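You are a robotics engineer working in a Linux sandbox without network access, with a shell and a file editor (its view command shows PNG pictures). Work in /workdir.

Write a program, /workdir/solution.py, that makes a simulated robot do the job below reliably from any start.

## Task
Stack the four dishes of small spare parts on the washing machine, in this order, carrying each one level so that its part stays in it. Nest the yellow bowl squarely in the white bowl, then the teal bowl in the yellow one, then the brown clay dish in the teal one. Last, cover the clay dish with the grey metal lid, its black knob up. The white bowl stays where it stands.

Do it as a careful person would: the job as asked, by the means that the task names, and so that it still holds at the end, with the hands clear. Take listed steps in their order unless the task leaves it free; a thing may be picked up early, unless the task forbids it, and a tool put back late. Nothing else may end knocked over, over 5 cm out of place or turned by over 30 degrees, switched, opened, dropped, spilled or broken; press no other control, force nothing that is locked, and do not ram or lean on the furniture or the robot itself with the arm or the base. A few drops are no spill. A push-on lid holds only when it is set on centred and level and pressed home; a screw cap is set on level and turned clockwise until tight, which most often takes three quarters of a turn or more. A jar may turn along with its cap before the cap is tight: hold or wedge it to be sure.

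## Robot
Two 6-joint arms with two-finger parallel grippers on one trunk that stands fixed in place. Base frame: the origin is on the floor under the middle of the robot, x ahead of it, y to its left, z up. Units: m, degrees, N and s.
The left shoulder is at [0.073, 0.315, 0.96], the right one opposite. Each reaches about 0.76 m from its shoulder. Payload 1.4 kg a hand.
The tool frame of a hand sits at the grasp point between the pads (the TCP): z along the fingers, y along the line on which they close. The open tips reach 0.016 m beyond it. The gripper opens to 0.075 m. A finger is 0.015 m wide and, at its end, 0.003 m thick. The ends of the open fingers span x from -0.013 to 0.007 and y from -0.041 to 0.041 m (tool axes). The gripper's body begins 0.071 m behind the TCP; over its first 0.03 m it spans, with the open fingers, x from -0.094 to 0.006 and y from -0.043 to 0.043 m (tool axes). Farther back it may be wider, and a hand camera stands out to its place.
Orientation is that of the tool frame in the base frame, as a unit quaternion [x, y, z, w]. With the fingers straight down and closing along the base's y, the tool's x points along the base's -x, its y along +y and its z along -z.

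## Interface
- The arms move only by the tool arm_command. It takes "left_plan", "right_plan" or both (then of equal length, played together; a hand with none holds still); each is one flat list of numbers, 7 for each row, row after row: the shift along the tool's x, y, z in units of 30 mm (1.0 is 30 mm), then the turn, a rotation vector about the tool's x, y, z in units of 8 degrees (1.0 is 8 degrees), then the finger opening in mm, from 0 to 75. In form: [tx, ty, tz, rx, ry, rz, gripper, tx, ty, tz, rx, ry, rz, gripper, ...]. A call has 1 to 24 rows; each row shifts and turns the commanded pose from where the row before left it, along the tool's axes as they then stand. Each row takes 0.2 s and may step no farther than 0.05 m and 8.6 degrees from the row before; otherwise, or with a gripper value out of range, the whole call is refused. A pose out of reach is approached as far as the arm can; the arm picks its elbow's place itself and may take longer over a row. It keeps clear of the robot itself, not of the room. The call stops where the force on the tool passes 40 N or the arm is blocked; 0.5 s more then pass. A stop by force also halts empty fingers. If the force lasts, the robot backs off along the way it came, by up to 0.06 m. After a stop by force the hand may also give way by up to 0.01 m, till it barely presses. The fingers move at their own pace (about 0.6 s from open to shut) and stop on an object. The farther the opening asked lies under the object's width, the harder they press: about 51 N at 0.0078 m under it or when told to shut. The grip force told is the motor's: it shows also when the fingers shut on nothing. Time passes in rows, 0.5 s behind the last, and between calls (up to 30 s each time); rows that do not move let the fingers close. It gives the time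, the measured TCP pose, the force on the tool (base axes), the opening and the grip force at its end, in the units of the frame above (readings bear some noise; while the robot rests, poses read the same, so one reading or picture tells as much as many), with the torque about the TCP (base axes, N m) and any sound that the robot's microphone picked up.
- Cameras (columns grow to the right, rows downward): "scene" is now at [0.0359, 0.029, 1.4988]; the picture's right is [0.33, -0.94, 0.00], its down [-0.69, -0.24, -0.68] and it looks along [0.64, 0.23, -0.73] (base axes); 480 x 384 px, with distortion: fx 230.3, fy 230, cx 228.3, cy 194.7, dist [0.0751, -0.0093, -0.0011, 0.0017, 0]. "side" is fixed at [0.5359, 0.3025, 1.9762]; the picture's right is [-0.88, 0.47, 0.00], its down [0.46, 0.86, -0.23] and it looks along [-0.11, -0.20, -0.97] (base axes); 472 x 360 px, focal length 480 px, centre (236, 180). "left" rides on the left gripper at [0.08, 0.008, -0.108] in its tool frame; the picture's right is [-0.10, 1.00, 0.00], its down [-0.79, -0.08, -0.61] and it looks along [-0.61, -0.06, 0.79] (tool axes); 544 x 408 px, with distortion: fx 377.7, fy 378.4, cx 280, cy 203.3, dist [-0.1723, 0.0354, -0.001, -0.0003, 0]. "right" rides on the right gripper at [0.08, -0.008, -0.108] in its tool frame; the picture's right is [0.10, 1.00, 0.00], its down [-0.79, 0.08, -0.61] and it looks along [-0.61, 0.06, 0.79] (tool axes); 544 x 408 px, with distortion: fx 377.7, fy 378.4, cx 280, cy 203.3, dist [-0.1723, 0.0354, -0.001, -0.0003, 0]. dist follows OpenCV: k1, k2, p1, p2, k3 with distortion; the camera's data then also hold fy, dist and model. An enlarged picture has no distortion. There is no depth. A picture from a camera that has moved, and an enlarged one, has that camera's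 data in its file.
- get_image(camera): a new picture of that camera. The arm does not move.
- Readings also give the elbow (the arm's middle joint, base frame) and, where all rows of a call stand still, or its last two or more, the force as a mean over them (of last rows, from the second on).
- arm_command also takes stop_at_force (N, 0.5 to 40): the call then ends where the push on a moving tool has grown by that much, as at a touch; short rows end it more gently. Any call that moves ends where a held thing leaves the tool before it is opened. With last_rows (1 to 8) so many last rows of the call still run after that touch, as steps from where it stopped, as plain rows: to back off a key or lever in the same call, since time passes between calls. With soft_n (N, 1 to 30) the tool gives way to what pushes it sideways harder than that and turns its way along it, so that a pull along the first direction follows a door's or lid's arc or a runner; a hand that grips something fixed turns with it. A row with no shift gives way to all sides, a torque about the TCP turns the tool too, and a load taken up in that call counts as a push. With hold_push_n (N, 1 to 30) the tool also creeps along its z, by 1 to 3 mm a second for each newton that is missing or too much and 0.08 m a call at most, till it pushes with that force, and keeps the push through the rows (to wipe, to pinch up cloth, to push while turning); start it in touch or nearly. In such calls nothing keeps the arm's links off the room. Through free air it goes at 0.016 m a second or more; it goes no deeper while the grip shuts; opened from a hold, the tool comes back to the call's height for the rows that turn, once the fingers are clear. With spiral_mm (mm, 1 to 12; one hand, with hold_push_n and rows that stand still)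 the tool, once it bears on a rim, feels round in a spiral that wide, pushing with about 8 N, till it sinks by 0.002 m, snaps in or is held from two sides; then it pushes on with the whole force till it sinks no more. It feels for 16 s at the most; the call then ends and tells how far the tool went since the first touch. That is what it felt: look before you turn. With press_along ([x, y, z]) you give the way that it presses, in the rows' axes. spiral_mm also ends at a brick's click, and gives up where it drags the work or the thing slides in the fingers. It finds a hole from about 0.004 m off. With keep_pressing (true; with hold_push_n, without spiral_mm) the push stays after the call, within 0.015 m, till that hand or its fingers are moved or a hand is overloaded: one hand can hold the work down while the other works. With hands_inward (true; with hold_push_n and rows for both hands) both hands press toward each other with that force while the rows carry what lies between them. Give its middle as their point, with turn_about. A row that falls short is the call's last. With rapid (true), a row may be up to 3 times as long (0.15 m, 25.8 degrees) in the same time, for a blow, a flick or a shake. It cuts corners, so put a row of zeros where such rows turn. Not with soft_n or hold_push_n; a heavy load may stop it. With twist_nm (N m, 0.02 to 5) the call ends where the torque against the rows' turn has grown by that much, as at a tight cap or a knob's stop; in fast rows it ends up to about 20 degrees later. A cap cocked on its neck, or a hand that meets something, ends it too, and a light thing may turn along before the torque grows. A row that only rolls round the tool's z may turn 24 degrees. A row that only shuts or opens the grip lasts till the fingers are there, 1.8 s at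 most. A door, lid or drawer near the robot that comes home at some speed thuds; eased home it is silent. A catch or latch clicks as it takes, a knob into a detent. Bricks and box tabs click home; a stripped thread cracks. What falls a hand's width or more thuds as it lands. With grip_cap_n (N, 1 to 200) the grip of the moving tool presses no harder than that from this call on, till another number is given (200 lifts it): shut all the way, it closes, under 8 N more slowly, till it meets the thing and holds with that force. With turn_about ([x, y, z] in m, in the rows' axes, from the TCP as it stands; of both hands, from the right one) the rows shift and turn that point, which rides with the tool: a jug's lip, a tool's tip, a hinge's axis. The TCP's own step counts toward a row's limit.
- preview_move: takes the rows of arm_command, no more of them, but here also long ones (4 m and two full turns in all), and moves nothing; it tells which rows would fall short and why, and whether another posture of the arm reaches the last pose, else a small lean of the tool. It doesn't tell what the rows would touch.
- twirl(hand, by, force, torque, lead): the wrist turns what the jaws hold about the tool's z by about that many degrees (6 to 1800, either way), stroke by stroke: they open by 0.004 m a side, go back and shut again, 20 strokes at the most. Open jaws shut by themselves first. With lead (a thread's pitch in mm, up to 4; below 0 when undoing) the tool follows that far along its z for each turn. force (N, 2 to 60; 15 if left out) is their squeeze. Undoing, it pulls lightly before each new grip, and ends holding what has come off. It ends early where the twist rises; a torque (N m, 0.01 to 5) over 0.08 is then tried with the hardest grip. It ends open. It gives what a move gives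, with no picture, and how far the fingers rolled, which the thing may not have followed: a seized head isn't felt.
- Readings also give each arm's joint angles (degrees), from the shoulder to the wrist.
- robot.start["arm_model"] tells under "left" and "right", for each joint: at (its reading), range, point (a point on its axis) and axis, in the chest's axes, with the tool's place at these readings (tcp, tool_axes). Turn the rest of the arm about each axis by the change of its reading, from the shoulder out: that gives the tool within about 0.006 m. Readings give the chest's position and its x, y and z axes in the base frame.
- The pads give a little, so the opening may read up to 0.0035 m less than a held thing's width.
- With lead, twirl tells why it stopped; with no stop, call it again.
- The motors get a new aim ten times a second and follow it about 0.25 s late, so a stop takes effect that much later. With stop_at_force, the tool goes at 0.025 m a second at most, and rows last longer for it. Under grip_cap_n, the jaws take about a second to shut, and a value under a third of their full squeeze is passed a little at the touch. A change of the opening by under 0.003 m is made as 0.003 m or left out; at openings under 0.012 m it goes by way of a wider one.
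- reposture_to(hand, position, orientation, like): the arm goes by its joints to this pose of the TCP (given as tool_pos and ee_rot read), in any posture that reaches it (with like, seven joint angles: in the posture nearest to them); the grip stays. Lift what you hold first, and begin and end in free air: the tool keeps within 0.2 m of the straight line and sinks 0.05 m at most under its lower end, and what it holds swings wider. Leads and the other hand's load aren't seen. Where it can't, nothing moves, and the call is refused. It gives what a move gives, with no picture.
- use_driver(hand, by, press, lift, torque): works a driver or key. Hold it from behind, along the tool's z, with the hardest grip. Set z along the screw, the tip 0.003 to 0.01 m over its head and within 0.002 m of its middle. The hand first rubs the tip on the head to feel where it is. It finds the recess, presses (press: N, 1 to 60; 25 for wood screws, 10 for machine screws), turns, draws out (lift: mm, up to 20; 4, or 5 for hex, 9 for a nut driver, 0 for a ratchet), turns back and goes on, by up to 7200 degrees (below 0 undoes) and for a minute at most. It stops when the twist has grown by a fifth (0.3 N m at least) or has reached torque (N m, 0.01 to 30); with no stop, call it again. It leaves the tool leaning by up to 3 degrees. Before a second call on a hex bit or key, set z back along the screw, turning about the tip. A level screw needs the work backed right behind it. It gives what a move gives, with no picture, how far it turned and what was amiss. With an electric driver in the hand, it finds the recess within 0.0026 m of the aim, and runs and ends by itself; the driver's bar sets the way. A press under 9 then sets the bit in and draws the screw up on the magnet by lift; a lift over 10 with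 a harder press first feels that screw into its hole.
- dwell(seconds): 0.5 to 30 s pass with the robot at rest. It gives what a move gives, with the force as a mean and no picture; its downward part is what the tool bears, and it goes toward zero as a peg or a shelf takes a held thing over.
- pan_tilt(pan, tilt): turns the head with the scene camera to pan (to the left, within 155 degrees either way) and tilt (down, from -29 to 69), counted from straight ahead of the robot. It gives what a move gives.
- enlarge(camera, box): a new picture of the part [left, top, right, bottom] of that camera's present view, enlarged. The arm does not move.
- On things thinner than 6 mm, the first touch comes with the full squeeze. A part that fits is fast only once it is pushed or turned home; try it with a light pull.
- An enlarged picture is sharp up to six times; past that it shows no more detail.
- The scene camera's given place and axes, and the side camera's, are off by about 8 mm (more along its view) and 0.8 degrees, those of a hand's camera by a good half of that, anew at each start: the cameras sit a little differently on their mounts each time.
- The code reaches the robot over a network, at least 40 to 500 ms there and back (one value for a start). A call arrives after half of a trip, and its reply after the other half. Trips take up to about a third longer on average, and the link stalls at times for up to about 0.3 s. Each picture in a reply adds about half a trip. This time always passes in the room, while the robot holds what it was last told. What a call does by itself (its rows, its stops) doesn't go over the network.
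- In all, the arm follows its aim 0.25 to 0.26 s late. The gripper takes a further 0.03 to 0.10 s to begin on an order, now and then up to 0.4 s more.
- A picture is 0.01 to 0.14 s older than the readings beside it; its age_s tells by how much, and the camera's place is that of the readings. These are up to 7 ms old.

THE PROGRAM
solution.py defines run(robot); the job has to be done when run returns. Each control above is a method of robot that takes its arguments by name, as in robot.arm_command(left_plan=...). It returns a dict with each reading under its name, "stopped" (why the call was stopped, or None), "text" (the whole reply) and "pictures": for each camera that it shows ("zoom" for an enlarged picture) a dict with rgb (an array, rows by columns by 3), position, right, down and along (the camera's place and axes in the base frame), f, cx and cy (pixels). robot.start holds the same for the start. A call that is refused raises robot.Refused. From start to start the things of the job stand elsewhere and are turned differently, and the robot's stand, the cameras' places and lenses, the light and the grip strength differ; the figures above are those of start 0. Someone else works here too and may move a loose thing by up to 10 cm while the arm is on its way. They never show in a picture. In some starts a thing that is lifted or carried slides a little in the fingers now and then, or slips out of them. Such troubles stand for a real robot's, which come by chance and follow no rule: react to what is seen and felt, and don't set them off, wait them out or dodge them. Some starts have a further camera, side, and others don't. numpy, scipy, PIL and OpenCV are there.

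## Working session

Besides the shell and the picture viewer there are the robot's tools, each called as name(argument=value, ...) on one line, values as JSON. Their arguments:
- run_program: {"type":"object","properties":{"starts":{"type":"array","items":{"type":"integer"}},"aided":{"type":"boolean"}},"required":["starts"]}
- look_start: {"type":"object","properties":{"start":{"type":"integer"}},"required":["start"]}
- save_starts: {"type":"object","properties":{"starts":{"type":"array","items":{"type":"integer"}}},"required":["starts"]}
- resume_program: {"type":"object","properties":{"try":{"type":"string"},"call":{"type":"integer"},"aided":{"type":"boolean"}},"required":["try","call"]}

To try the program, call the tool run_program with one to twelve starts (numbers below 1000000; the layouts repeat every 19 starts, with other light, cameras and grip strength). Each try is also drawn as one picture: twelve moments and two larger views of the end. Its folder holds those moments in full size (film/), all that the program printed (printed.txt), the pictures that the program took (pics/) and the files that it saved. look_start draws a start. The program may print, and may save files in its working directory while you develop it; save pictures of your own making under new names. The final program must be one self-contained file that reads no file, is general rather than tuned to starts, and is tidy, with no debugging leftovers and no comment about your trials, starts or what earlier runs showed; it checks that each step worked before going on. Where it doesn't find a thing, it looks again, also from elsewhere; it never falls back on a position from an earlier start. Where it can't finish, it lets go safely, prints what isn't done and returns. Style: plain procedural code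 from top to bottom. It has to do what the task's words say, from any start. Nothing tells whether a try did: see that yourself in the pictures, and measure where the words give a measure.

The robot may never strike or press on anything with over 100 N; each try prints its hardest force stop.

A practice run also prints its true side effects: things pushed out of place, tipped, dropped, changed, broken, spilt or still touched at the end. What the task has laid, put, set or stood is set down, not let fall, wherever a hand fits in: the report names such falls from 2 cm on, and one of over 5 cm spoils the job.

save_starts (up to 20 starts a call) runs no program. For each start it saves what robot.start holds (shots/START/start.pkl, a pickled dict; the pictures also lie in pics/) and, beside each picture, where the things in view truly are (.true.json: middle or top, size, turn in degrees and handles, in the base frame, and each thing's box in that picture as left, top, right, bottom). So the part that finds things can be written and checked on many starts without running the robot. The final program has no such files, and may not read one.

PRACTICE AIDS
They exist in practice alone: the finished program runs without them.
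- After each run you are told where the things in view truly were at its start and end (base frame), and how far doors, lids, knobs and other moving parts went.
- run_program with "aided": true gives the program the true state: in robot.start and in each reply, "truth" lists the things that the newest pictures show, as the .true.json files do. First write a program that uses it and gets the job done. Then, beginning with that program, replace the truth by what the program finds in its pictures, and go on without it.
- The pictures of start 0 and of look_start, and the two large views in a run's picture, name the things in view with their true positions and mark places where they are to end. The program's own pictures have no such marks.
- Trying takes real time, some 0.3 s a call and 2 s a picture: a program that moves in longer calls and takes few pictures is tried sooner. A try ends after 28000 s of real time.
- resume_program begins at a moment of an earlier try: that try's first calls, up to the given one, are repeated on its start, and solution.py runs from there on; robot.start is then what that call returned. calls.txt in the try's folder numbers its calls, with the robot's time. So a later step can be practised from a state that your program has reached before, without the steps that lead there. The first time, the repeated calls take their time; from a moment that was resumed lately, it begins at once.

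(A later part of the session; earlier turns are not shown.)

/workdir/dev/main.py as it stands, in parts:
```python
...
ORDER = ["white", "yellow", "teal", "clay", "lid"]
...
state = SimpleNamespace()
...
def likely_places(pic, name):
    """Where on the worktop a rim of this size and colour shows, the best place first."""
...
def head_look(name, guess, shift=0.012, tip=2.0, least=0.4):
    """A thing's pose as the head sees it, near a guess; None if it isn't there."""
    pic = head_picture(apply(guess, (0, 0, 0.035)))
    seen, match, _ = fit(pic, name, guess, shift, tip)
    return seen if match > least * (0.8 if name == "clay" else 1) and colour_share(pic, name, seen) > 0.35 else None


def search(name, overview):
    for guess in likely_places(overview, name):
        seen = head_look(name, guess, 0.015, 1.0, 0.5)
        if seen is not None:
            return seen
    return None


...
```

```bash
cd /workdir && ls && wc -l dev/*.py && cat dev/main.py
```

```text
__pycache__
dev
mont.py
pics
runs
shots
solution.py
start0
summ.py
   53 dev/dbg.py
   23 dev/e1.py
   22 dev/e2.py
    8 dev/e3.py
   20 dev/fing.py
   28 dev/fing2.py
   30 dev/geo1.py
   65 dev/geo2.py
   27 dev/geo3.py
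   33 dev/geo4.py
   15 dev/geo5.py
   46 dev/kin.py
   18 dev/kin0.py
   99 dev/lib0.py
  664 dev/main.py
   16 dev/reach.py
   11 dev/show.py
   12 dev/t1.py
   15 dev/t2.py
   14 dev/util.py
   10 dev/v1.py
  163 dev/vis.py
 1392 total
"""Stack the dishes of spare parts on the washing machine and cover them with the lid.

Poses are 4 x 4 matrices in the base frame. A dish's frame has its origin in the middle of
its foot and z up its axis.
"""
import math
from types import SimpleNamespace

import cv2
import numpy as np
from scipy.spatial.transform import Rotation

# ---------------------------------------------------------------------------- the job

ORDER = ["white", "yellow", "teal", "clay", "lid"]
WORDS = {"white": "white bowl", "yellow": "yellow bowl", "teal": "teal bowl", "clay": "clay dish", "lid": "lid"}
WORKTOP = 0.85


def bowl_parts(radius, tint):
    wall = [(radius * r, 0.066 * z) for r, z in ((0.45, 0), (0.78, 0.2), (0.95, 0.6), (1, 1))]
    lip = [(radius + 0.0026, 0.0645), (radius + 0.0026, 0.0665), (radius + 0.001, 0.068)]
    return [(wall, tint), (lip, tint)]


# Each thing is made of convex round parts: a profile of (radius, height) and a colour.
PARTS = {
    "white": bowl_parts(0.074, None),
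    "yellow": bowl_parts(0.070, "yellow"),
    "teal": bowl_parts(0.070, "teal"),
    "clay": [([(0.033, 0), (0.054, 0.011), (0.066, 0.032), (0.0696, 0.056)], "clay")],
    "lid": [([(0.083, 0.006), (0.045, 0.019), (0.007, 0.021)], None),
            ([(0.007, 0.021), (0.007, 0.032)], "black"),
            ([(0.007, 0.032), (0.0165, 0.036), (0.0165, 0.044), (0.014, 0.046)], "black")],
}
CIRCLES = {"clay": [(0.0657, 0.056), (0.0696, 0.056)]}
RIM = {"white": (0.0766, 0.066), "yellow": (0.0726, 0.066), "teal": (0.0726, 0.066), "clay": (0.0696, 0.056),
       "lid": (0.083, 0.006), "fingers": (0, 0)}
SEAT = {"yellow": 0.013, "teal": 0.030, "clay": 0.038, "lid": 0.052}  # foot over the foot of the dish below
BITE = {"yellow": 0.014, "teal": 0.020, "clay": 0.020}  # finger tips under the rim
WALL_LEAN = 7.5
KNOB_HEIGHT = 0.042

# ---------------------------------------------------------------------------- the robot

HANDS = {"left": 1, "right": -1}
UPPER_ARM, FOREARM, FOREARM_CRANK = 0.264, math.hypot(0.245, 0.06), math.atan2(0.06, 0.245)
# The edges of one open finger that the hand's camera sees, in the tool frame.
FINGER = np.array([(-0.031, 0.0375, -0.016), (-0.007, 0.0375, 0.0155), (0.005, 0.0375, 0.016),
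                   (0.0057, 0.0398, 0.015), (0.006, 0.0446, -0.012), (0.006, 0.0526, -0.031)])
# Balls (x, y, z, radius) round the camera, its stalk, the gripper's body and the fingers.
BODY = np.array([(0.08, 0.004, -0.108, 0.016), (0.08, -0.004, -0.108, 0.016), (0.045, 0, -0.125, 0.008),
                 (-0.005, 0.07, -0.085, 0.012), (-0.005, -0.07, -0.085, 0.012), (-0.044, 0, -0.14, 0.04),
                 (-0.044, 0, -0.24, 0.05)])
FINGERS = np.array([(0, side * y, z, 0.008) for side in (1, -1) for y, z in ((0.03, 0.008), (0.036, -0.02), (0.045, -0.055))])

state = SimpleNamespace()


class Setback(Exception):
    """A step did not work; the text says how."""


# ---------------------------------------------------------------------------- geometry

def turn(axis, degrees):
    c, s = math.cos(math.radians(degrees)), math.sin(math.radians(degrees))
    return np.array({"x": [[1, 0, 0], [0, c, -s], [0, s, c]], "y": [[c, 0, s], [0, 1, 0], [-s, 0, c]],
                     "z": [[c, -s, 0], [s, c, 0], [0, 0, 1]]}[axis], float)


def pose(position, rotation=np.eye(3)):
    M = np.eye(4)
    M[:3, :3], M[:3, 3] = rotation, position
    return M


def apply(M, points):
    return np.asarray(points) @ M[:3, :3].T + M[:3, 3]


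def shifted(M, by):
    return pose(M[:3, 3] + by, M[:3, :3])


def backed(M, distance):
    return shifted(M, -distance * M[:3, 2])


def spin(vector):
    return Rotation.from_rotvec(vector).as_matrix()


def gap(A, B):
    """The shift and the rotation vector, in base axes, that lead from A to B."""
    return B[:3, 3] - A[:3, 3], Rotation.from_matrix(B[:3, :3] @ A[:3, :3].T).as_rotvec()


def blend(A, B, share):
    shift, rotation = gap(A, B)
    return pose(A[:3, 3] + share * shift, spin(share * rotation) @ A[:3, :3])


def rim_middle(name, M):
    return apply(M, (0, 0, RIM[name][1]))


def tipped(M, other=np.eye(4)):
    """Degrees between the axes of two dishes, or between a dish's axis and the vertical."""
    return math.degrees(math.acos(np.clip(M[:3, 2] @ other[:3, 2], -1, 1)))


def upright_to(axis):
    """The smallest rotation that takes the vertical to this axis."""
    side = np.cross([0, 0, 1], axis)
    return spin(side / np.sinc(math.acos(np.clip(axis[2], -0.999, 1)) / math.pi))


def shoulder(hand):
    return np.array([0.06, 0.3 * HANDS[hand], 0.96])


def heading(hand, position):
    x, y = position[:2] - shoulder(hand)[:2]
    return math.degrees(math.atan2(y, x))


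def tool_pose(hand, q):
    M = pose(shoulder(hand), turn("z", q[0])) @ pose((0.02, 0, 0), turn("y", q[1]))
    M = M @ pose((0, 0, UPPER_ARM), turn("y", q[2] - 90)) @ pose((0.245, 0, 0.06), turn("y", q[3]))
    return M @ pose((0.074, 0, 0), turn("z", q[4]) @ turn("x", q[5])) @ pose((0.1663, 0, -0.044), turn("y", 90))


def joints(hand, M):
    """Joint angles for a tool pose, and how much reach is to spare (below zero where it can't be had)."""
    wrist = apply(M, (-0.044, 0, -0.1663)) - shoulder(hand)
    swing = math.degrees(math.atan2(wrist[1], wrist[0]))
    A = turn("z", -swing) @ M[:3, :3]
    yaw, pitch = math.degrees(math.asin(np.clip(A[1, 2], -1, 1))), math.atan2(-A[2, 2], A[0, 2])
    B = (turn("y", math.degrees(pitch)) @ turn("z", yaw)).T @ A
    out, up = math.hypot(wrist[0], wrist[1]) - 0.02 - 0.074 * math.cos(pitch), wrist[2] + 0.074 * math.sin(pitch)
    span = math.hypot(out, up)
    bend = math.acos(np.clip((span ** 2 - UPPER_ARM ** 2 - FOREARM ** 2) / (2 * UPPER_ARM * FOREARM), -1, 1))
    lift = math.atan2(out, up) - math.atan2(FOREARM * math.sin(bend), UPPER_ARM + FOREARM * math.cos(bend))
    elbow = bend + FOREARM_CRANK
    q = np.array([swing, math.degrees(lift), math.degrees(elbow), 90 + math.degrees(pitch - lift - elbow), yaw,
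                  math.degrees(math.atan2(B[2, 1], B[1, 1]))])
    to_stop = min(172 - q[2], 87 - abs(q[3]), 87 - abs(q[4]), 116 - abs(q[5]))
    return q, min(UPPER_ARM + FOREARM - span, 0.003 * to_stop)


# ---------------------------------------------------------------------------- fitting outlines to pictures

RING = np.radians(np.arange(0, 360, 3.0))


def circle(radius, height, angles=RING):
    return np.c_[radius * np.cos(angles), radius * np.sin(angles), np.full(len(angles), height)]


def pixels(pic, points, lens=True):
    d = points - pic["position"]
    depth = np.maximum(d @ pic["along"], 0.01)
    x, y = d @ pic["right"] / depth, d @ pic["down"] / depth
    if lens and "dist" in pic:
        k1, k2, p1, p2, k3 = pic["dist"]
        r2 = np.minimum(x * x + y * y, 2.0)
        g = 1 + r2 * (k1 + r2 * (k2 + r2 * k3))
        x, y = x * g + 2 * p1 * x * y + p2 * (r2 + 2 * x * x), y * g + p1 * (r2 + 2 * y * y) + 2 * p2 * x * y
    return np.stack([pic["f"] * x + pic["cx"], pic.get("fy", pic["f"]) * y + pic["cy"]], -1)


def in_view(pic, uv):
    height, width = pic["rgb"].shape[:2]
    return (uv[..., 0] > 4) & (uv[..., 1] > 4) & (uv[..., 0] < width - 5) & (uv[..., 1] < height - 5)


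def colours_at(pic, uv):
    if "soft" not in pic:
        pic["soft"] = cv2.GaussianBlur(pic["rgb"].astype(np.float32), (0, 0), 0.8)
    uv = uv.astype(np.float32)
    return cv2.remap(pic["soft"], uv[..., 0], uv[..., 1], cv2.INTER_LINEAR, borderMode=cv2.BORDER_REPLICATE)


def tinted(tint, rgb):
    """How well colours match a tint, from 0 to 1; for black, a measure of darkness."""
    r, g, b = rgb[..., 0], rgb[..., 1], rgb[..., 2]
    top = rgb.max(-1) + 12
    if tint == "yellow":
        return np.clip(((g - b) / top - 0.2) / 0.15, 0, 1) * (r > 0.9 * g)
    if tint == "teal":
        return np.clip(((np.minimum(g, 1.2 * b) - r) / top - 0.15) / 0.15, 0, 1)
    if tint == "clay":
        return np.clip(((r - np.maximum(g, b)) / top - 0.12) / 0.15, 0, 1) * ((g - b) / top < 0.25)
    return 2.5 * np.log(150 / np.minimum(top, 150))


def finger_edges():
    edges = []
    for side in (1, -1):
        corners = FINGER * [1, side, 1]
        for a, b, count in zip(corners, corners[1:], (14, 8, 3, 12, 14)):
            points = a + np.outer((np.arange(count) + 0.5) / count, b - a)
            edges.append((points, points + 0.01 * side * (b - a), "black"))
    return edges


def dish_edges(pic, name, M):
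    hulls = []
    for profile, tint in PARTS[name]:
        cloud = np.concatenate([circle(r, z) for r, z in profile])
        uv = pixels(pic, apply(M, cloud), lens=False).astype(np.float32)
        ring = cv2.convexHull(uv, returnPoints=False)[:, 0]
        ring = np.r_[ring, ring[0]]
        hulls.append((cloud[ring], uv[ring], np.r_[0, np.cumsum(np.linalg.norm(np.diff(uv[ring], axis=0), axis=1))], tint))
    step = max(hull[2][-1] for hull in hulls) / 200
    edges = [(circle(r, z), circle(r, z, RING + 0.01), None) for r, z in CIRCLES.get(name, ())]
    for cloud, _, way, tint in hulls:
        at = np.arange(0, way[-1], step / 2 if tint == "black" else step)
        points, ahead = (np.stack([np.interp(s, way, c, period=way[-1]) for c in cloud.T], 1) for s in (at, at + 0.5))
        flat = pixels(pic, apply(M, points), lens=False).tolist()
        free = np.ones(len(at), bool)
        for other, border, _, other_tint in hulls:
            if other is not cloud and other_tint in (tint, "black"):
                free &= [cv2.pointPolygonTest(border, uv, True) < -0.3 for uv in flat]
        edges.append((points[free], ahead[free], tint))
    return edges


def outline(pic, name, M):
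    """Points of a thing's outline in its own frame, their outward normals in the picture and their tints."""
    edges = finger_edges() if name == "fingers" else dish_edges(pic, name, M)
    points, ahead = (np.concatenate([edge[k] for edge in edges]) for k in (0, 1))
    along = pixels(pic, apply(M, ahead)) - pixels(pic, apply(M, points))
    normals = np.c_[along[:, 1], -along[:, 0]] / np.maximum(np.linalg.norm(along, axis=1), 1e-9)[:, None]
    return points, normals, np.array([edge[2] for edge in edges for _ in edge[0]], object)


def edge_table(pic, uv, normals, tints, reach, depth):
    """The edges within reach of each outline point, by half pixels: their scores and their exact offsets."""
    deep = int(np.clip(2 * depth, 6, 30))
    offsets = np.arange(-2 * reach - deep, 2 * reach + 7) / 2
    at = uv[:, None] + offsets[None, :, None] * normals[:, None]
    along = np.c_[-normals[:, 1], normals[:, 0]][:, None]
    rgb = sum(colours_at(pic, at + side * along) for side in (-1.5, 0, 1.5)) / 3
    k = np.arange(deep, len(offsets) - 6)
    slope = np.linalg.norm(rgb[:, k + 1] - rgb[:, k - 1], axis=2)
    score = slope / (slope + 6) * in_view(pic, at[:, k])
    for tint in set(tints) - {None}:
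        has = tinted(tint, rgb[tints == tint])
        within = has[:, k - 6] if tint == "black" else np.maximum(has[:, k - 6], has[:, k - deep])
        score[tints == tint] *= 0.15 + 0.85 * np.clip(within - has[:, k + 6], 0, 1)
    before, after = np.roll(slope, 1, 1), np.roll(slope, -1, 1)
    peak = (slope >= before) & (slope > after) & (slope > 2)
    peak[:, [0, -1]] = False
    return score * peak, offsets[k] + peak * 0.25 * (before - after) / np.minimum(before - 2 * slope + after, -1e-3)


def best_step(J, score, exact, reach, z, rng):
    """The change of pose that lays most outline points on edges. J gives their motion; z is the change so far."""
    slack = max(0.6, reach / 12)
    last, wide = score.shape[1] - 1, int(5 * slack)
    padded = np.pad(score, ((0, 0), (wide, wide)))
    near = np.max([padded[:, d:d + last + 1] * math.exp(-0.125 * ((d - wide) / slack) ** 2) for d in range(2 * wide + 1)], 0)

    def merit(steps):
        k = np.clip(np.rint(2 * (steps @ J.T + reach)).astype(int), 0, last)
        return (near[np.arange(len(J)), k] * (k > 0) * (k < last)).sum(1) - ((z + steps) ** 2).sum(1)

    row, column = np.nonzero(score)
    rows, offsets, scores = J[row], exact[row, column], score[row, column]
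    odds = scores ** 3 / np.sqrt(np.bincount(row, scores ** 3)[row])
    picks = rng.choice(len(row), (3000 if reach > 3 else 1, 5), p=odds / odds.sum())
    A, b = rows[picks] / slack, offsets[picks] / slack
    tries = np.linalg.solve(A.transpose(0, 2, 1) @ A + np.eye(5), (np.einsum("nij,ni->nj", A, b) - z)[..., None])[..., 0]
    tries[0] = 0
    best = tries[np.argsort(-merit(tries))[:12]]
    for step in best:
        for _ in range(6):
            weight = scores * np.exp(-0.5 * ((offsets - rows @ step) / (1.3 * slack)) ** 2) / (4 * slack ** 2)
            step[:] = np.linalg.solve((rows.T * weight) @ rows + np.eye(5), rows.T @ (weight * offsets) - z)
    return best[merit(best).argmax()]


def fit(pic, name, guess, shift, tip):
    """Fit a thing's outline, about `shift` metres and `tip` degrees from a guess.

    Gives the pose, the share of the outline in view that lies on edges, and the doubt of the position in metres.
    """
    rng = np.random.default_rng(0)
    spread = np.r_[np.ones(3) * shift, np.radians([tip, tip])]
    pivot = rim_middle(name, guess)

    def moved(z):
        R = spin(np.r_[z[3:] * spread[3:], 0])
        return pose(pivot + z[:3] * spread[:3] + R @ (guess[:3, 3] - pivot), R @ guess[:3, :3])

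    scale = pic["f"] / max((pivot - pic["position"]) @ pic["along"], 0.08)
    widest, z = int(np.clip(2.5 * np.max(shift) * scale, 8, 90)), np.zeros(5)
    for reach in (widest, max(widest // 2, 8), max(widest // 4, 8), 7, 3):
        points, normals, tints = outline(pic, name, moved(z))
        uv = pixels(pic, apply(moved(z), points))
        J = np.stack([((pixels(pic, apply(moved(z + 0.01 * e), points)) - uv) * normals).sum(1) / 0.01 for e in np.eye(5)], 1)
        score, exact = edge_table(pic, uv, normals, tints, reach, 0.006 * scale)
        pic["dbg"] = uv, 0 * uv[:, 0]  #DBG
        if np.count_nonzero(score) < 20:
            return guess, 0.0, np.inf
        step = best_step(J, score, exact, reach, z, rng)
        z = z + step
    hit = (score * (abs(exact - (J @ step)[:, None]) < 1.2)).max(1)
    doubt = np.sqrt(np.diag(np.linalg.inv((J.T * hit) @ J / 4 + np.eye(5)))) * spread
    pic["dbg"] = uv, hit  #DBG
    dbg_fit(pic, name, guess, shift, tip, moved(z), hit.sum() / max(in_view(pic, uv).sum(), 60), np.linalg.norm(doubt[:3]))  #DBG
    return moved(z), hit.sum() / max(in_view(pic, uv).sum(), 60), np.linalg.norm(doubt[:3])


def colour_share(pic, name, M):
    """How much of a thing, as far as it is in view, has its own colour."""
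< truncated lines 352-382 >
...u)
    ring = np.exp(-0.5 * ((r - radius + 0.001) / 0.002) ** 2).astype(np.float32)
    score = sum(cv2.filter2D((part.sum(2) * norm).astype(np.float32), -1, (ring * wave / ring.sum()).astype(np.float32))
                for part, wave in ((gx * gx - gy * gy, np.cos(2 * angle)), (2 * gx * gy, np.sin(2 * angle))))
    plain = (top.max(2) > 60) & (top.min(2) > 0.6 * top.max(2))
    if name == "lid":
        knob = tinted("black", plan_view(KNOB_HEIGHT)[0]) > 1
        score *= mean_under(plain, r < radius) * mean_under(knob, r < 0.013)
    else:
        score *= mean_under(plain if name == "white" else tinted(name, top), r < radius - 0.005)
    places = []
    for _ in range(4):
        i, j = np.unravel_index(score.argmax(), score.shape)
        if score[i, j] > 0.03:
            places.append(pose((x[i, j], y[i, j], WORKTOP)))
        score[np.hypot(x - x[i, j], y - y[i, j]) < 0.04] = 0
    return places


# ---------------------------------------------------------------------------- looking

def head_picture(middle=None, half=0.105):
    """An enlarged picture from the head: of the room round a point, or of the whole worktop."""
    head = state.head
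    height, width = head["rgb"].shape[:2]
    if middle is None:
        uv = pixels(head, np.array([(x, y, WORKTOP) for x in (0.33, 0.9) for y in (-0.42, 0.52)]))
        low, high = uv.min(0), uv.max(0)
    else:
        size = half * head["f"] / ((middle - head["position"]) @ head["along"]) * np.array([1.25, 1])
        low, high = pixels(head, middle) - size, pixels(head, middle) + size
    low = np.clip(low, 0, (width - 30, height - 30))
    high = np.clip(high, low + 24, (width, height))
    reply = state.robot.enlarge(camera="scene", box=[int(v) for v in (*low, *high)])
    dbg_pic(reply, "scene")  #DBG
    return reply["pictures"]["zoom"]


def hand_picture(hand):
    reply = state.robot.get_image(camera=hand)
    dbg_pic(reply, hand)  #DBG
    pic = dict(reply["pictures"][hand])
    pic["position"] = pic["position"] - reading(hand)[:3, :3] @ state.mount.get(hand, np.zeros(3))
    return pic


def calibrate(hand):
    """Find where the hand's camera truly sits, from the place of the open fingers in its picture."""
    if hand not in state.mount:
        tool = reading(hand)
        seen, match, _ = fit(hand_picture(hand), "fingers", tool, 0.005, 0.01)
        if match > 0.6:
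            state.mount[hand] = tool[:3, :3].T @ (seen[:3, 3] - tool[:3, 3])


def head_look(name, guess, shift=0.012, tip=2.0, least=0.4):
    """A thing's pose as the head sees it, near a guess; None if it isn't there."""
    pic = head_picture(apply(guess, (0, 0, 0.035)))
    seen, match, _ = fit(pic, name, guess, shift, tip)
    return seen if match > least * (0.8 if name == "clay" else 1) and colour_share(pic, name, seen) > 0.35 else None


def search(name, overview):
    for guess in likely_places(overview, name):
        seen = head_look(name, guess, 0.015, 1.0, 0.5)
        if seen is not None:
            return seen
    return None


# ---------------------------------------------------------------------------- moving

def reading(hand):
    return pose(state.reply[hand + "_tool_pos"], Rotation.from_quat(state.reply[hand + "_ee_rot"]).as_matrix())


def follow(hand, poses, openings=None):
    """Send the tool through these poses, one a row."""
    openings = openings or [state.opening[hand]] * len(poses)
    for first in range(0, len(poses), 24):
        plan = []
        for goal, opening in zip(poses[first:first + 24], openings[first:first + 24]):
            step = np.linalg.inv(state.aim[hand]) @ goal
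            plan += [*step[:3, 3] / 0.03, *Rotation.from_matrix(step[:3, :3]).as_rotvec(degrees=True) / 8, opening]
            state.aim[hand], state.opening[hand] = goal, opening
        state.reply = state.robot.arm_command(**{hand + "_plan": [float(v) for v in plan]})
        dbg_move(hand)  #DBG
        if state.reply["stopped"] or "out of reach" in state.reply["text"]:
            state.aim[hand] = reading(hand)
        if state.reply["stopped"]:
            raise Setback(f"the {hand} arm was stopped: {state.reply['stopped']}")


def eased(path, pace):
    """Poses along path(0..1) that start and end gently and lie at most `pace` metres apart."""
    probes = [path(s) for s in np.linspace(0, 1, 21)]
    longest = max(max(np.linalg.norm(shift), 0.25 * np.linalg.norm(rotation)) for shift, rotation in map(gap, probes, probes[1:]))
    count = max(2, math.ceil(20 * longest * 1.6 / pace))
    return [path(0.5 - 0.5 * math.cos(math.pi * k / count)) for k in range(1, count + 1)]


def move(hand, goal, pace=0.02):
    start = state.aim[hand]
    follow(hand, eased(lambda s: blend(start, goal, s), pace))


def swing(hand, goal):
    """Go to a pose joint by joint, so that the whole way is within reach."""
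    a, b = joints(hand, state.aim[hand])[0], joints(hand, goal)[0]
    follow(hand, eased(lambda s: tool_pose(hand, a + s * (b - a)), 0.034))


def steer(hand, goal, pace=0.015, within=0.0015, tries=5):
    """Bring the tool's reading to a pose, making up for sag and friction."""
    for _ in range(tries):
        shift, rotation = gap(reading(hand), goal)
        if np.linalg.norm(shift) < within and np.linalg.norm(rotation) < 8 * within:
            break
        aim = pose(state.aim[hand][:3, 3] + shift, spin(rotation) @ state.aim[hand][:3, :3])
        lead = np.linalg.norm(gap(goal, aim)[0])
        move(hand, blend(goal, aim, min(1, 0.018 / max(lead, 1e-6))), pace)


def set_fingers(hand, *openings):
    follow(hand, [state.aim[hand]] * len(openings), list(openings))


def park(hand):
    if state.parked.get(hand):
        return
    q = joints(hand, state.aim[hand])[0]
    rest = tool_pose(hand, (35 * HANDS[hand], 0, 80, 55, 0, 0))
    if state.aim[hand][2, 3] > 0.96 and abs(q[0] - 35 * HANDS[hand]) > 25:
        swing(hand, tool_pose(hand, (q[0], -10, 90, 45, 0, 0)))
    swing(hand, rest)
    set_fingers(hand, 75)
    state.parked[hand] = True


# ---------------------------------------------------------------------------- planning

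def grip_in_dish(name, side, tilt):
    """The tool in the frame of a dish that it holds by the knob, or by the wall on the dish's +x side."""
    lean = 0 if name == "lid" else WALL_LEAN
    R = turn("y", lean) @ turn("z", -90 * side) @ turn("y", 180 - tilt)
    if name == "lid":
        return pose((0, 0, KNOB_HEIGHT), R)
    bite = BITE[name]
    corner = (0.068 - bite * math.tan(math.radians(lean)), -side * bite * math.tan(math.radians(tilt)) / 2, RIM[name][1] - bite)
    return pose(corner - R @ (0.007, 0, 0.016), R)


def facing(hand, M, bearing):
    """A dish's pose, turned about its axis so that its +x side lies at this bearing from the arm's heading."""
    return pose(M[:3, 3], upright_to(M[:3, 2]) @ turn("z", heading(hand, M[:3, 3]) + bearing))


def clearance(tool, balls, names):
    """The least distance of balls on the tool from the worktop and from the named things."""
    points = apply(tool, balls[:, :3])
    least = points[:, 2] - state.worktop - 0.008
    for name in names:
        foot = state.where[name][:3, 3]
        away = np.linalg.norm(points[:, :2] - foot[:2], axis=1)
        solids = ((0.083, 0.012), (0.055, 0.021), (0.017, 0.046)) if name == "lid" else ((RIM[name][0], RIM[name][1] + 0.002),)
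        for radius, height in solids:
            beside, over = away - radius, points[:, 2] - foot[2] - height
            least = np.minimum(least, np.where((beside > 0) & (over > 0), np.hypot(beside, over), np.maximum(beside, over)))
    return (least - balls[:, 3]).min()


def strain(hand, tools, balls, names):
    """A cost that grows as poses come near the end of the arm's reach or near other things."""
    spare = min(joints(hand, tool)[1] for tool in tools)
    room = min(clearance(tool, balls, names) for tool in tools)
    return (max(0, 0.03 - spare) / 0.01) ** 2 + (max(0, 0.022 - room) / 0.006) ** 2 + 100 * (spare < 0) + 100 * (room < 0.003)


def choose_grip(name, goal, over):
    """The hand, grip and bearings that best serve both to pick a thing up and to bring it by way of `over` to `goal`."""
    others = [other for other in state.where if other != name]
    best = None
    for hand in HANDS:
        for side in (1, -1):
            bearings = [side * b for b in (range(60, 121, 15) if name == "lid" else range(110, 161, 10))]
            for tilt in range(35, 66, 5):
                grip = grip_in_dish(name, side, tilt)
                picks, places = [], []
                for bearing in bearings:
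                    tool = facing(hand, state.where[name], bearing) @ grip
                    bias = abs(abs(bearing) - (90 if name == "lid" else 125)) / 60
                    tools = (backed(tool, 0.09), backed(tool, 0.045), tool, shifted(tool, (0, 0, 0.02)))
                    picks.append((bias + strain(hand, tools, np.r_[BODY, FINGERS], others), bearing))
                    tools = [facing(hand, M, bearing) @ grip for M in (over, goal)]
                    places.append((bias + strain(hand, tools + [backed(tools[1], 0.05)], BODY, others), bearing))
                cost = min(picks)[0] + min(places)[0] + abs(tilt - 42) / 12 + 1.5 * (side != HANDS[hand])
                if best is None or cost < best.cost:
                    best = SimpleNamespace(cost=cost, hand=hand, grip=grip, pick=min(picks)[1], place=min(places)[1], tilt=tilt)
    print("plan", name, best.hand, best.pick, best.place, best.tilt, round(best.cost, 1))  #DBG
    return best


def within_reach(hand, tool, spare=0.012):
    """The pose, drawn in toward the shoulder as far as the arm needs."""
    inward = -turn("z", heading(hand, tool[:3, 3]))[:, 0]
    for pull in np.arange(0, 0.12, 0.005):
        if joints(hand, shifted(tool, pull * inward))[1] >= spare:
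            return shifted(tool, pull * inward)
    return tool


# ---------------------------------------------------------------------------- the steps

def pick_up(name, plan):
    """Close in on a thing by the hand's camera and grip it. Gives its pose in the tool frame."""
    hand, seen = plan.hand, state.where[name]
    state.parked[hand] = False
    view = backed(facing(hand, seen, plan.pick) @ plan.grip, 0.10)
    q = joints(hand, view)[0]
    swing(hand, tool_pose(hand, (q[0], -10, 90, 45, 0, 0)))
    swing(hand, within_reach(hand, shifted(view, (0, 0, 0.06))))
    move(hand, view)
    calibrate(hand)
    for distance, shift, tip in ((0.045, 0.015, 4), (0, 0.005, 2), (0, 0.003, 1)):
        pic = hand_picture(hand)
        seen, match, _ = fit(pic, name, seen, shift, tip)
        if match < 0.3 or colour_share(pic, name, seen) < 0.3:
            raise Setback("it is no longer where it was")
        if not distance and name != "lid" and state.opening[hand] > 45:
            set_fingers(hand, 45)
        steer(hand, backed(facing(hand, seen, plan.pick) @ plan.grip, distance))
    dbg_truth("before close", name, hand)  #DBG
    set_fingers(hand, 36, 28, 20, 14, 0, 0)
    dbg_truth("closed", name, hand)  #DBG
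    hold = np.linalg.inv(reading(hand)) @ facing(hand, seen, plan.pick)
    steer(hand, within_reach(hand, shifted(reading(hand), (0, 0, 0.025)), 0.004), 0.008, tries=1)
    pic = hand_picture(hand)
    seen, match, _ = fit(pic, name, reading(hand) @ hold, 0.004, 4)
    dbg_truth("lifted", name, hand)  #DBG
    return hold


def carry_to(name, hand, hold, goal, pace, within=0.002, tries=3):
    """Bring the held thing to a pose of the head's picture; `state.drift` relates that picture to the arm's readings."""
    shift, rotation = state.drift
    R = rotation.T @ goal[:3, :3]
    dish = pose(rim_middle(name, goal) - shift - R[:, 2] * RIM[name][1], R)
    steer(hand, within_reach(hand, dish @ np.linalg.inv(hold), 0.001), pace, within, tries)


def watch(name, hand, hold, shift, tip):
    """See from the head where the held thing is."""
    felt = reading(hand) @ hold
    R = state.drift[1] @ felt[:3, :3]
    guess = pose(rim_middle(name, felt) + state.drift[0] - R[:, 2] * RIM[name][1], R)
    seen = head_look(name, guess, shift, tip, 0.25)
    if seen is None:
        raise Setback("the head doesn't see it in the hand")
    state.drift = rim_middle(name, seen) - rim_middle(name, felt), upright_to(seen[:3, 2]) @ upright_to(felt[:3, 2]).T
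    return seen


def put_on(name, below):
    base = state.where[below]
    seat = pose(base[:3, 3] + (0, 0, SEAT[name]))
    over = pose(rim_middle(below, base) + (0, 0, 0.016))
    plan = choose_grip(name, seat, over)
    hand, source = plan.hand, state.where[name]
    hold = pick_up(name, plan)
    felt = reading(hand) @ hold
    state.drift = rim_middle(name, source) + (0, 0, 0.025) - rim_middle(name, felt), upright_to(felt[:3, 2]).T
    watch(name, hand, hold, 0.008, 4)
    away = source[:3, 3] - over[:3, 3]
    away[2] = 0
    beside = shifted(over, away / np.linalg.norm(away) * 0.175)
    carry_to(name, hand, hold, facing(hand, beside, plan.pick), 0.015, tries=1)
    watch(name, hand, hold, 0.008, 3)
    dbg_truth("beside", name, hand)  #DBG
    carry_to(name, hand, hold, facing(hand, over, plan.place), 0.015)
    for goal in (over, shifted(seat, (0, 0, 0.012)), shifted(seat, (0, 0, 0.005)), seat):
        seen = watch(name, hand, hold, 0.005, 2)
        print("   held - seat", ((seen[:3, 3] - seat[:3, 3]) * 1000).round(1), np.degrees(seen[:2, 2]).round(1))  #DBG
        dbg_truth("down", name, hand)  #DBG
        carry_to(name, hand, hold, facing(hand, goal, plan.place), 0.008, 0.0015)
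    seen = watch(name, hand, hold, 0.005, 2)  #DBG
    print("   held - seat", ((seen[:3, 3] - seat[:3, 3]) * 1000).round(1), np.degrees(seen[:2, 2]).round(1))  #DBG
    dbg_truth("seated", name, hand)  #DBG
    if name == "lid":
        set_fingers(hand, 30, 36, 44, 55, 55)
    else:
        set_fingers(hand, 14, 18, 24, 24)
    dbg_truth("released", name, hand)  #DBG
    move(hand, shifted(backed(state.aim[hand], 0.045), (0, 0, 0.012)), 0.01)
    move(hand, within_reach(hand, shifted(backed(state.aim[hand], 0.06), (0, 0, 0.02))))
    park(hand)
    seen = head_look(name, seat, 0.006, 4)
    dbg_truth("clear", name, hand)  #DBG
    print("   placed - seat", ((seen[:3, 3] - seat[:3, 3]) * 1000).round(1), np.degrees(seen[:2, 2]).round(1))  #DBG
    state.where[name] = seen


def run(robot):
    state.robot, state.reply, state.head = robot, robot.start, robot.start["pictures"]["scene"]
    state.aim = {hand: reading(hand) for hand in HANDS}
    state.opening = {hand: 75 for hand in HANDS}
    state.mount, state.parked, state.where = {}, {}, {}
    for hand in HANDS:
        move(hand, shifted(state.aim[hand], (0, 0, 0.09)))
        park(hand)
        calibrate(hand)
    overview = head_picture()
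    for name in ORDER:
        state.where[name] = search(name, overview)
    state.worktop = np.median([M[2, 3] for M in state.where.values()])
    for below, name in zip(ORDER, ORDER[1:]):
        put_on(name, below)
```

```bash
cd /workdir && cat dev/dbg.py dev/build.sh dev/util.py dev/t2.py mont.py
```

```text
import pickle, traceback
np.set_printoptions(precision=4, suppress=True, linewidth=160)
LOG = dict(pics=[], fits=[], moves=[])
TRUE = {}
def dbg_names(things):
    out = {}
    for t in things or ():
        n = {"bowl": "white", "clay bowl": "clay", "pot lid": "lid", "coat button": "button", "tap washer": "washer", "thread reel": "reel", "hex nut": "nut"}.get(t["name"])
        if t["name"] == "plastic bowl":
            n = "plastic"
            for u in things:
                if u["name"] in ("mill bowl", "fruit bowl") and np.linalg.norm(np.subtract(u["top"], t["centre"])) < 0.0295 and abs(np.linalg.norm(np.subtract(u["top"], t["centre"])) - 0.028) < 0.0016:
                    n = "yellow" if u["name"] == "mill bowl" else "teal"
        if t["name"] == "breakfast bowl":
            out.setdefault("white", dict(centre=[t["top"][0], t["top"][1], t["top"][2] + 0.028], tilt=-1, yaw=t["yaw"]))
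        if n:
            out[n] = t
    return out
def dbg_pic(reply, cam):
    pic = list(reply["pictures"].values())[0]
    pic["n"] = len(LOG["pics"])
    state.truth = dbg_names(reply.get("truth"))
    LOG["pics"].append(dict(cam=cam, pic={k: v for k, v in pic.items() if k != "rgb"}, png=cv2.imencode(".png", pic["rgb"])[1], truth=state.truth, t=state.reply["time_s"],
                            tools={h: reading(h) for h in HANDS}))
def dbg_fit(pic, name, guess, shift, tip, M, match, doubt):
    LOG["fits"].append(dict(n=pic.get("n"), position=pic["position"], name=name, guess=guess, shift=shift, tip=tip, M=M, match=match, doubt=doubt, dbg=pic["dbg"]))
    if pic.get("n") is None or not hasattr(state, "reply"):
        return
    t = getattr(state, "truth", {}).get(name)
    err = "" if not t else " err %s" % ((apply(M, (0, 0, {"clay": 0.028, "lid": 0.023}.get(name, 0.033))) - t["centre"]) * 1000).round(0)
    print("  fit %d %s %s d %s tilt %s m %.2f c %.2f dbt %.1f%s" % (pic["n"], LOG["pics"][pic["n"]]["cam"], name, ((rim_middle(name, M) - rim_middle(name, guess)) * 1000).round(1),
          np.degrees(M[:2, 2]).round(1) if name != "fingers" else "", match, colour_share(pic, name, M) if name != "fingers" else 0, doubt * 1000, err))
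def dbg_move(hand):
    r = state.reply
    LOG["moves"].append(dict(hand=hand, aim=state.aim[hand], read=reading(hand), t=r["time_s"], force=r[hand + "_wrist_force"], width=r[hand + "_grip_width"], truth=dbg_names(r.get("truth"))))
    for k, v in r.items():
        if any(w in k for w in ("reach", "sound", "hear", "micro")) or (k == "stopped" and v):
            print("  !! t", r["time_s"], k, v)
def dbg_truth(tag, name, hand):
    r = state.reply
    t = dbg_names(r.get("truth"))
    print(" ", tag, "t", r["time_s"], "w", r[hand + "_grip_width"], r[hand + "_finger_force"], "F", r[hand + "_wrist_force"], "lag", (gap(state.aim[hand], reading(hand))[0] * 1000).round(0),
          *["| %s %s %s %s" % (n, t[n]["centre"], t[n].get("tilt"), t[n].get("yaw")) for n in (ORDER[ORDER.index(name) - 1], name) if n in t])
plain_run = run
def run(robot):
    try:
        plain_run(robot)
    except Exception:
        print(traceback.format_exc())
    pickle.dump(LOG, open("log.pkl", "wb"))
    print("." * 2600)
cd /workdir; cat dev/main.py dev/dbg.py > solution.py; python3 -m py_compile solution.py
def grid(ims,cols,name='/workdir/pics/m.png'):
    w=max(i.shape[1] for i in ims);h=max(i.shape[0] for i in ims)
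    W=np.zeros((h*((len(ims)+cols-1)//cols),w*cols,3),np.uint8)
    for i,im in enumerate(ims): W[h*(i//cols):h*(i//cols)+im.shape[0],w*(i%cols):w*(i%cols)+im.shape[1]]=im
    cv2.imwrite(name,W)
def overlay(pic,size=400,text='',gam=.7):
    uv,hit=pic['dbg']
    lo=np.maximum(uv.min(0)-12,0).astype(int);hi=np.minimum(uv.max(0)+12,pic['rgb'].shape[1::-1]).astype(int)
    if (hi-lo).min()<8: lo=np.zeros(2,int);hi=np.array(pic['rgb'].shape[1::-1])
    k=size/max((hi-lo)[0],(hi-lo)[1]*1.25)
    im=cv2.resize((255*(pic['rgb'][lo[1]:hi[1],lo[0]:hi[0],::-1]/255)**gam).astype(np.uint8),None,fx=k,fy=k,interpolation=cv2.INTER_CUBIC)
    for p,h in zip((uv-lo+.5)*k-.5,hit): cv2.circle(im,tuple(int(round(v)) for v in p),1 if size>300 else 0,(0,255,0) if h>.25 else (0,0,255),-1)
    cv2.putText(im,text,(3,12),0,.42,(255,0,255),1)
    return im
exec(open('/workdir/solution.py').read())
import json,time
for s in range(19):
    S0=pickle.load(open(f'shots/{s}/start.pkl','rb'));th=json.load(open(f'shots/{s}/pics/000_side.true.json'))['things']+json.load(open(f'shots/{s}/pics/000_scene.true.json'))['things']
    t=dbg_names(th);W=np.array(t['white']['centre'])
    tr={'white':W,'yellow':W+[-.06,.2,0],'teal':W+[.12,-.19,0],'clay':W+[.12,.18,0],'lid':np.array(t['lid']['centre'])}
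    out=[]
    for n in ORDER:
        P=likely_places(S0['pictures']['scene'],n);d=[np.linalg.norm(p[:2,3]-tr[n][:2]) for p in P]
        out.append('%s %d/%d'%(n,next((i for i,x in enumerate(d) if x<.04),-1),len(P)))
    print(s,*out)
    state.where={n:pose((*tr[n][:2],.85)) for n in ORDER};state.worktop=.85
    for below,name in zip(ORDER,ORDER[1:]):
        base=state.where[below];seat=pose(base[:3,3]+(0,0,SEAT[name]));over=pose(rim_middle(below,base)+(0,0,.016))
        choose_grip(name,seat,over);state.where[name]=seat
import sys
from PIL import Image
out=sys.argv[1]; cols=int(sys.argv[2]); fs=sys.argv[3:]
ims=[Image.open(f).convert('RGB') for f in fs]
w=max(i.width for i in ims); h=max(i.height for i in ims)
W=Image.new('RGB',(w*cols,h*((len(ims)+cols-1)//cols)))
for i,im in enumerate(ims): W.paste(im,(w*(i%cols),h*(i//cols)))
W.save(out); print(W.size)
```

```bash
cd /workdir && sed -n 335,385p dev/main.py
```

```text
    cell = 0.0025
    x, y = np.meshgrid(np.arange(0.2, 1.05, cell), np.arange(-0.6, 0.7, cell), indexing="ij")

    def plan_view(z):
        uv = pixels(pic, np.stack([x, y, np.full(x.shape, WORKTOP + z)], -1))
        return colours_at(pic, uv), in_view(pic, uv)

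    def mean_under(image, kernel):
        return cv2.filter2D(image.astype(np.float32), -1, (kernel / kernel.sum()).astype(np.float32))

    top, seen = plan_view(height)
    gx, gy = (cv2.Sobel(top, cv2.CV_32F, *order) / 8 for order in ((0, 1), (1, 0)))
    norm = seen / ((gx * gx + gy * gy).sum(2) + 30)
    u, v = np.meshgrid(*[np.arange(-40, 41) * cell] * 2, indexing="ij")
    r, angle = np.hypot(u, v), np.arctan2(v, u)
    ring = np.exp(-0.5 * ((r - radius + 0.001) / 0.002) ** 2).astype(np.float32)
    score = sum(cv2.filter2D((part.sum(2) * norm).astype(np.float32), -1, (ring * wave / ring.sum()).astype(np.float32))
                for part, wave in ((gx * gx - gy * gy, np.cos(2 * angle)), (2 * gx * gy, np.sin(2 * angle))))
    plain = (top.max(2) > 60) & (top.min(2) > 0.6 * top.max(2))
    if name == "lid":
        knob = tinted("black", plan_view(KNOB_HEIGHT)[0]) > 1
        score *= mean_under(plain, r < radius) * mean_under(knob, r < 0.013)
    else:
        score *= mean_under(plain if name == "white" else tinted(name, top), r < radius - 0.005)
    places = []
    for _ in range(4):
        i, j = np.unravel_index(score.argmax(), score.shape)
        if score[i, j] > 0.03:
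            places.append(pose((x[i, j], y[i, j], WORKTOP)))
        score[np.hypot(x - x[i, j], y - y[i, j]) < 0.04] = 0
    return places


# ---------------------------------------------------------------------------- looking

def head_picture(middle=None, half=0.105):
    """An enlarged picture from the head: of the room round a point, or of the whole worktop."""
    head = state.head
    height, width = head["rgb"].shape[:2]
    if middle is None:
        uv = pixels(head, np.array([(x, y, WORKTOP) for x in (0.33, 0.9) for y in (-0.42, 0.52)]))
        low, high = uv.min(0), uv.max(0)
    else:
        size = half * head["f"] / ((middle - head["position"]) @ head["along"]) * np.array([1.25, 1])
        low, high = pixels(head, middle) - size, pixels(head, middle) + size
    low = np.clip(low, 0, (width - 30, height - 30))
    high = np.clip(high, low + 24, (width, height))
    reply = state.robot.enlarge(camera="scene", box=[int(v) for v in (*low, *high)])
    dbg_pic(reply, "scene")  #DBG
    return reply["pictures"]["zoom"]
```

View /workdir/start0/pics/000_scene.png

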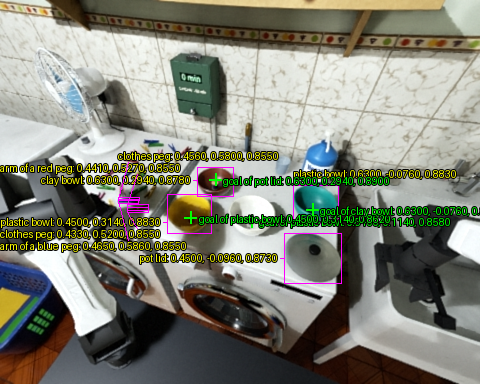

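```bash
cd /workdir && python3 - <<'E'
s=open('dev/main.py').read()
s=s.replace('''    for guess in likely_places(overview, name):
        seen = head_look(name, guess, 0.015, 1.0, 0.5)
''','''    for guess in likely_places(overview, name):
        if any(np.linalg.norm(M[:2, 3] - guess[:2, 3]) < 0.07 for other, M in state.where.items() if other != name):
            continue
        seen = head_look(name, guess, 0.015, 1.0, 0.5)
''')
s=s.replace('''    for name in ORDER:
        state.where[name] = search(name, overview)
''','''    for name in ORDER[1:] + ORDER[:1]:
        state.where[name] = search(name, overview)
''')
open('dev/main.py','w').write(s)
E
sh dev/build.sh
```

```text
(no output)
```

run_program(starts=[0], aided=true)

```text
start 0: the program ran to its end; ended at 265 s after 214 calls; force stops 0; side effects: button tipped; picture: runs/007_start0/film.png
truly, at the start (base frame, m): plastic bowl middle [0.45, 0.314, 0.883], turned 90.0 degrees; breakfast bowl top [0.51, 0.114, 0.855], turned 90.0 degrees; plastic bowl middle [0.63, -0.076, 0.883], turned 90.0 degrees; mill bowl top [0.45, 0.314, 0.855], turned 90.0 degrees; clay bowl middle [0.63, 0.294, 0.878], turned 90.0 degrees; fruit bowl top [0.63, -0.076, 0.855], turned 90.0 degrees; pot lid middle [0.45, -0.096, 0.873], turned 90.0 degrees; tumble dryer power button middle [0.334, 0.62, 0.76], slid to -0.0 (shut 0.0, open 0.002); tumble dryer start button middle [0.334, 0.515, 0.76], slid to -0.0 (shut 0.0, open 0.002); clothes peg middle [0.416, 0.624, 0.855], turned 53.0 degrees; arm of a yellow peg middle [0.426, 0.619, 0.855], turned to -0.0 degrees (shut 0.0, open 22.0); clothes peg middle [0.433, 0.52, 0.855], turned 121.0 degrees; arm of a red peg middle [0.441,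 0.527, 0.855], turned to -0.0 degrees (shut 0.0, open 22.0); clothes peg middle [0.456, 0.58, 0.855], turned 113.0 degrees; arm of a blue peg middle [0.465, 0.586, 0.855], turned to -0.0 degrees (shut 0.0, open 22.0); arm of a pink peg middle [0.415, 0.732, 0.855], turned to -0.0 degrees (shut 0.0, open 22.0)
truly, at the end (base frame, m): plastic bowl middle [0.511, 0.113, 0.899], turned 80.0 degrees; breakfast bowl top [0.511, 0.113, 0.855], turned 89.0 degrees; plastic bowl middle [0.513, 0.113, 0.931], turned 109.0 degrees; mill bowl top [0.511, 0.113, 0.871], turned 80.0 degrees; clay bowl middle [0.508, 0.114, 0.964], turned 75.0 degrees; fruit bowl top [0.514, 0.113, 0.903], turned 109.0 degrees; pot lid middle [0.506, 0.112, 1.015], turned 114.0 degrees; clothes peg middle [0.433, 0.52, 0.855], turned 121.0 degrees; arm of a red peg middle [0.441, 0.527, 0.855], turned to -0.0 degrees (shut 0.0, open 22.0); clothes peg middle [0.456, 0.58, 0.855], turned 113.0 degrees; arm of a blue peg middle [0.465, 0.586, 0.855], turned to -0.0 degrees (shut 0.0, open 22.0); arm of a yellow peg middle [0.426, 0.619, 0.855], turned to -0.0 degrees (shut 0.0, open 22.0); clothes peg middle [0.416, 0.624, 0.855], turned 53.0 degrees; arm of a green peg middle [0.521, 0.571, 0.855], turned to -0.0 degrees (shut 0.0, open 22.0); clothes peg middle [0.529, 0.532, 0.855], turned 4.0 degrees; arm of a yellow peg middle [0.532, 0.521, 0.855], turned to -0.0 degrees (shut 0.0, open 22.0)
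truly, parts that move: tumble dryer power button slides from 0 (shut) to 2 (open) mm: -0 at the start, -0 to -0 on the way, -0 at the end; tumble dryer start button slides from 0 (shut) to 2 (open) mm: -0 at the start, -0 to -0 on the way, -0 at the end; arm of a yellow peg turns from 0 (shut) to 22 (open) degrees: -0 at the start, -0 to -0 on the way, -0 at the end; arm of a red peg turns from 0 (shut) to 22 (open) degrees: -0 at the start, -0 to -0 on the way, -0 at the end; arm of a blue peg turns from 0 (shut) to 22 (open) degrees: -0 at the start, -0 to -0 on the way, -0 at the end; arm of a pink peg turns from 0 (shut) to 22 (open) degrees: -0 at the start, -0 to -0 on the way, -0 at the end; washing machine start button slides from 0 (shut) to 2 (open) mm: -0 at the start, -0 to -0 on the way, -0 at the end; arm of a green peg turns from 0 (shut) to 22 (open) degrees: -0 at the start, -0 to -0 on the way, -0 at the end
...................................................................................................................................................................................................................................................................................................................................................................................................................................................................................................................................................................................................................................................................................................................................................................................................................................................................................................................................................................................................................................................................................................................................................................................................................................................................................................................................................................................................................................................................................................................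................................................................................................................................................................................................................................................................................................................................................................................................................................................................................................................................................................................................................................................................................................................................................................................................................................................................................................................................................................................................................................................................................
```

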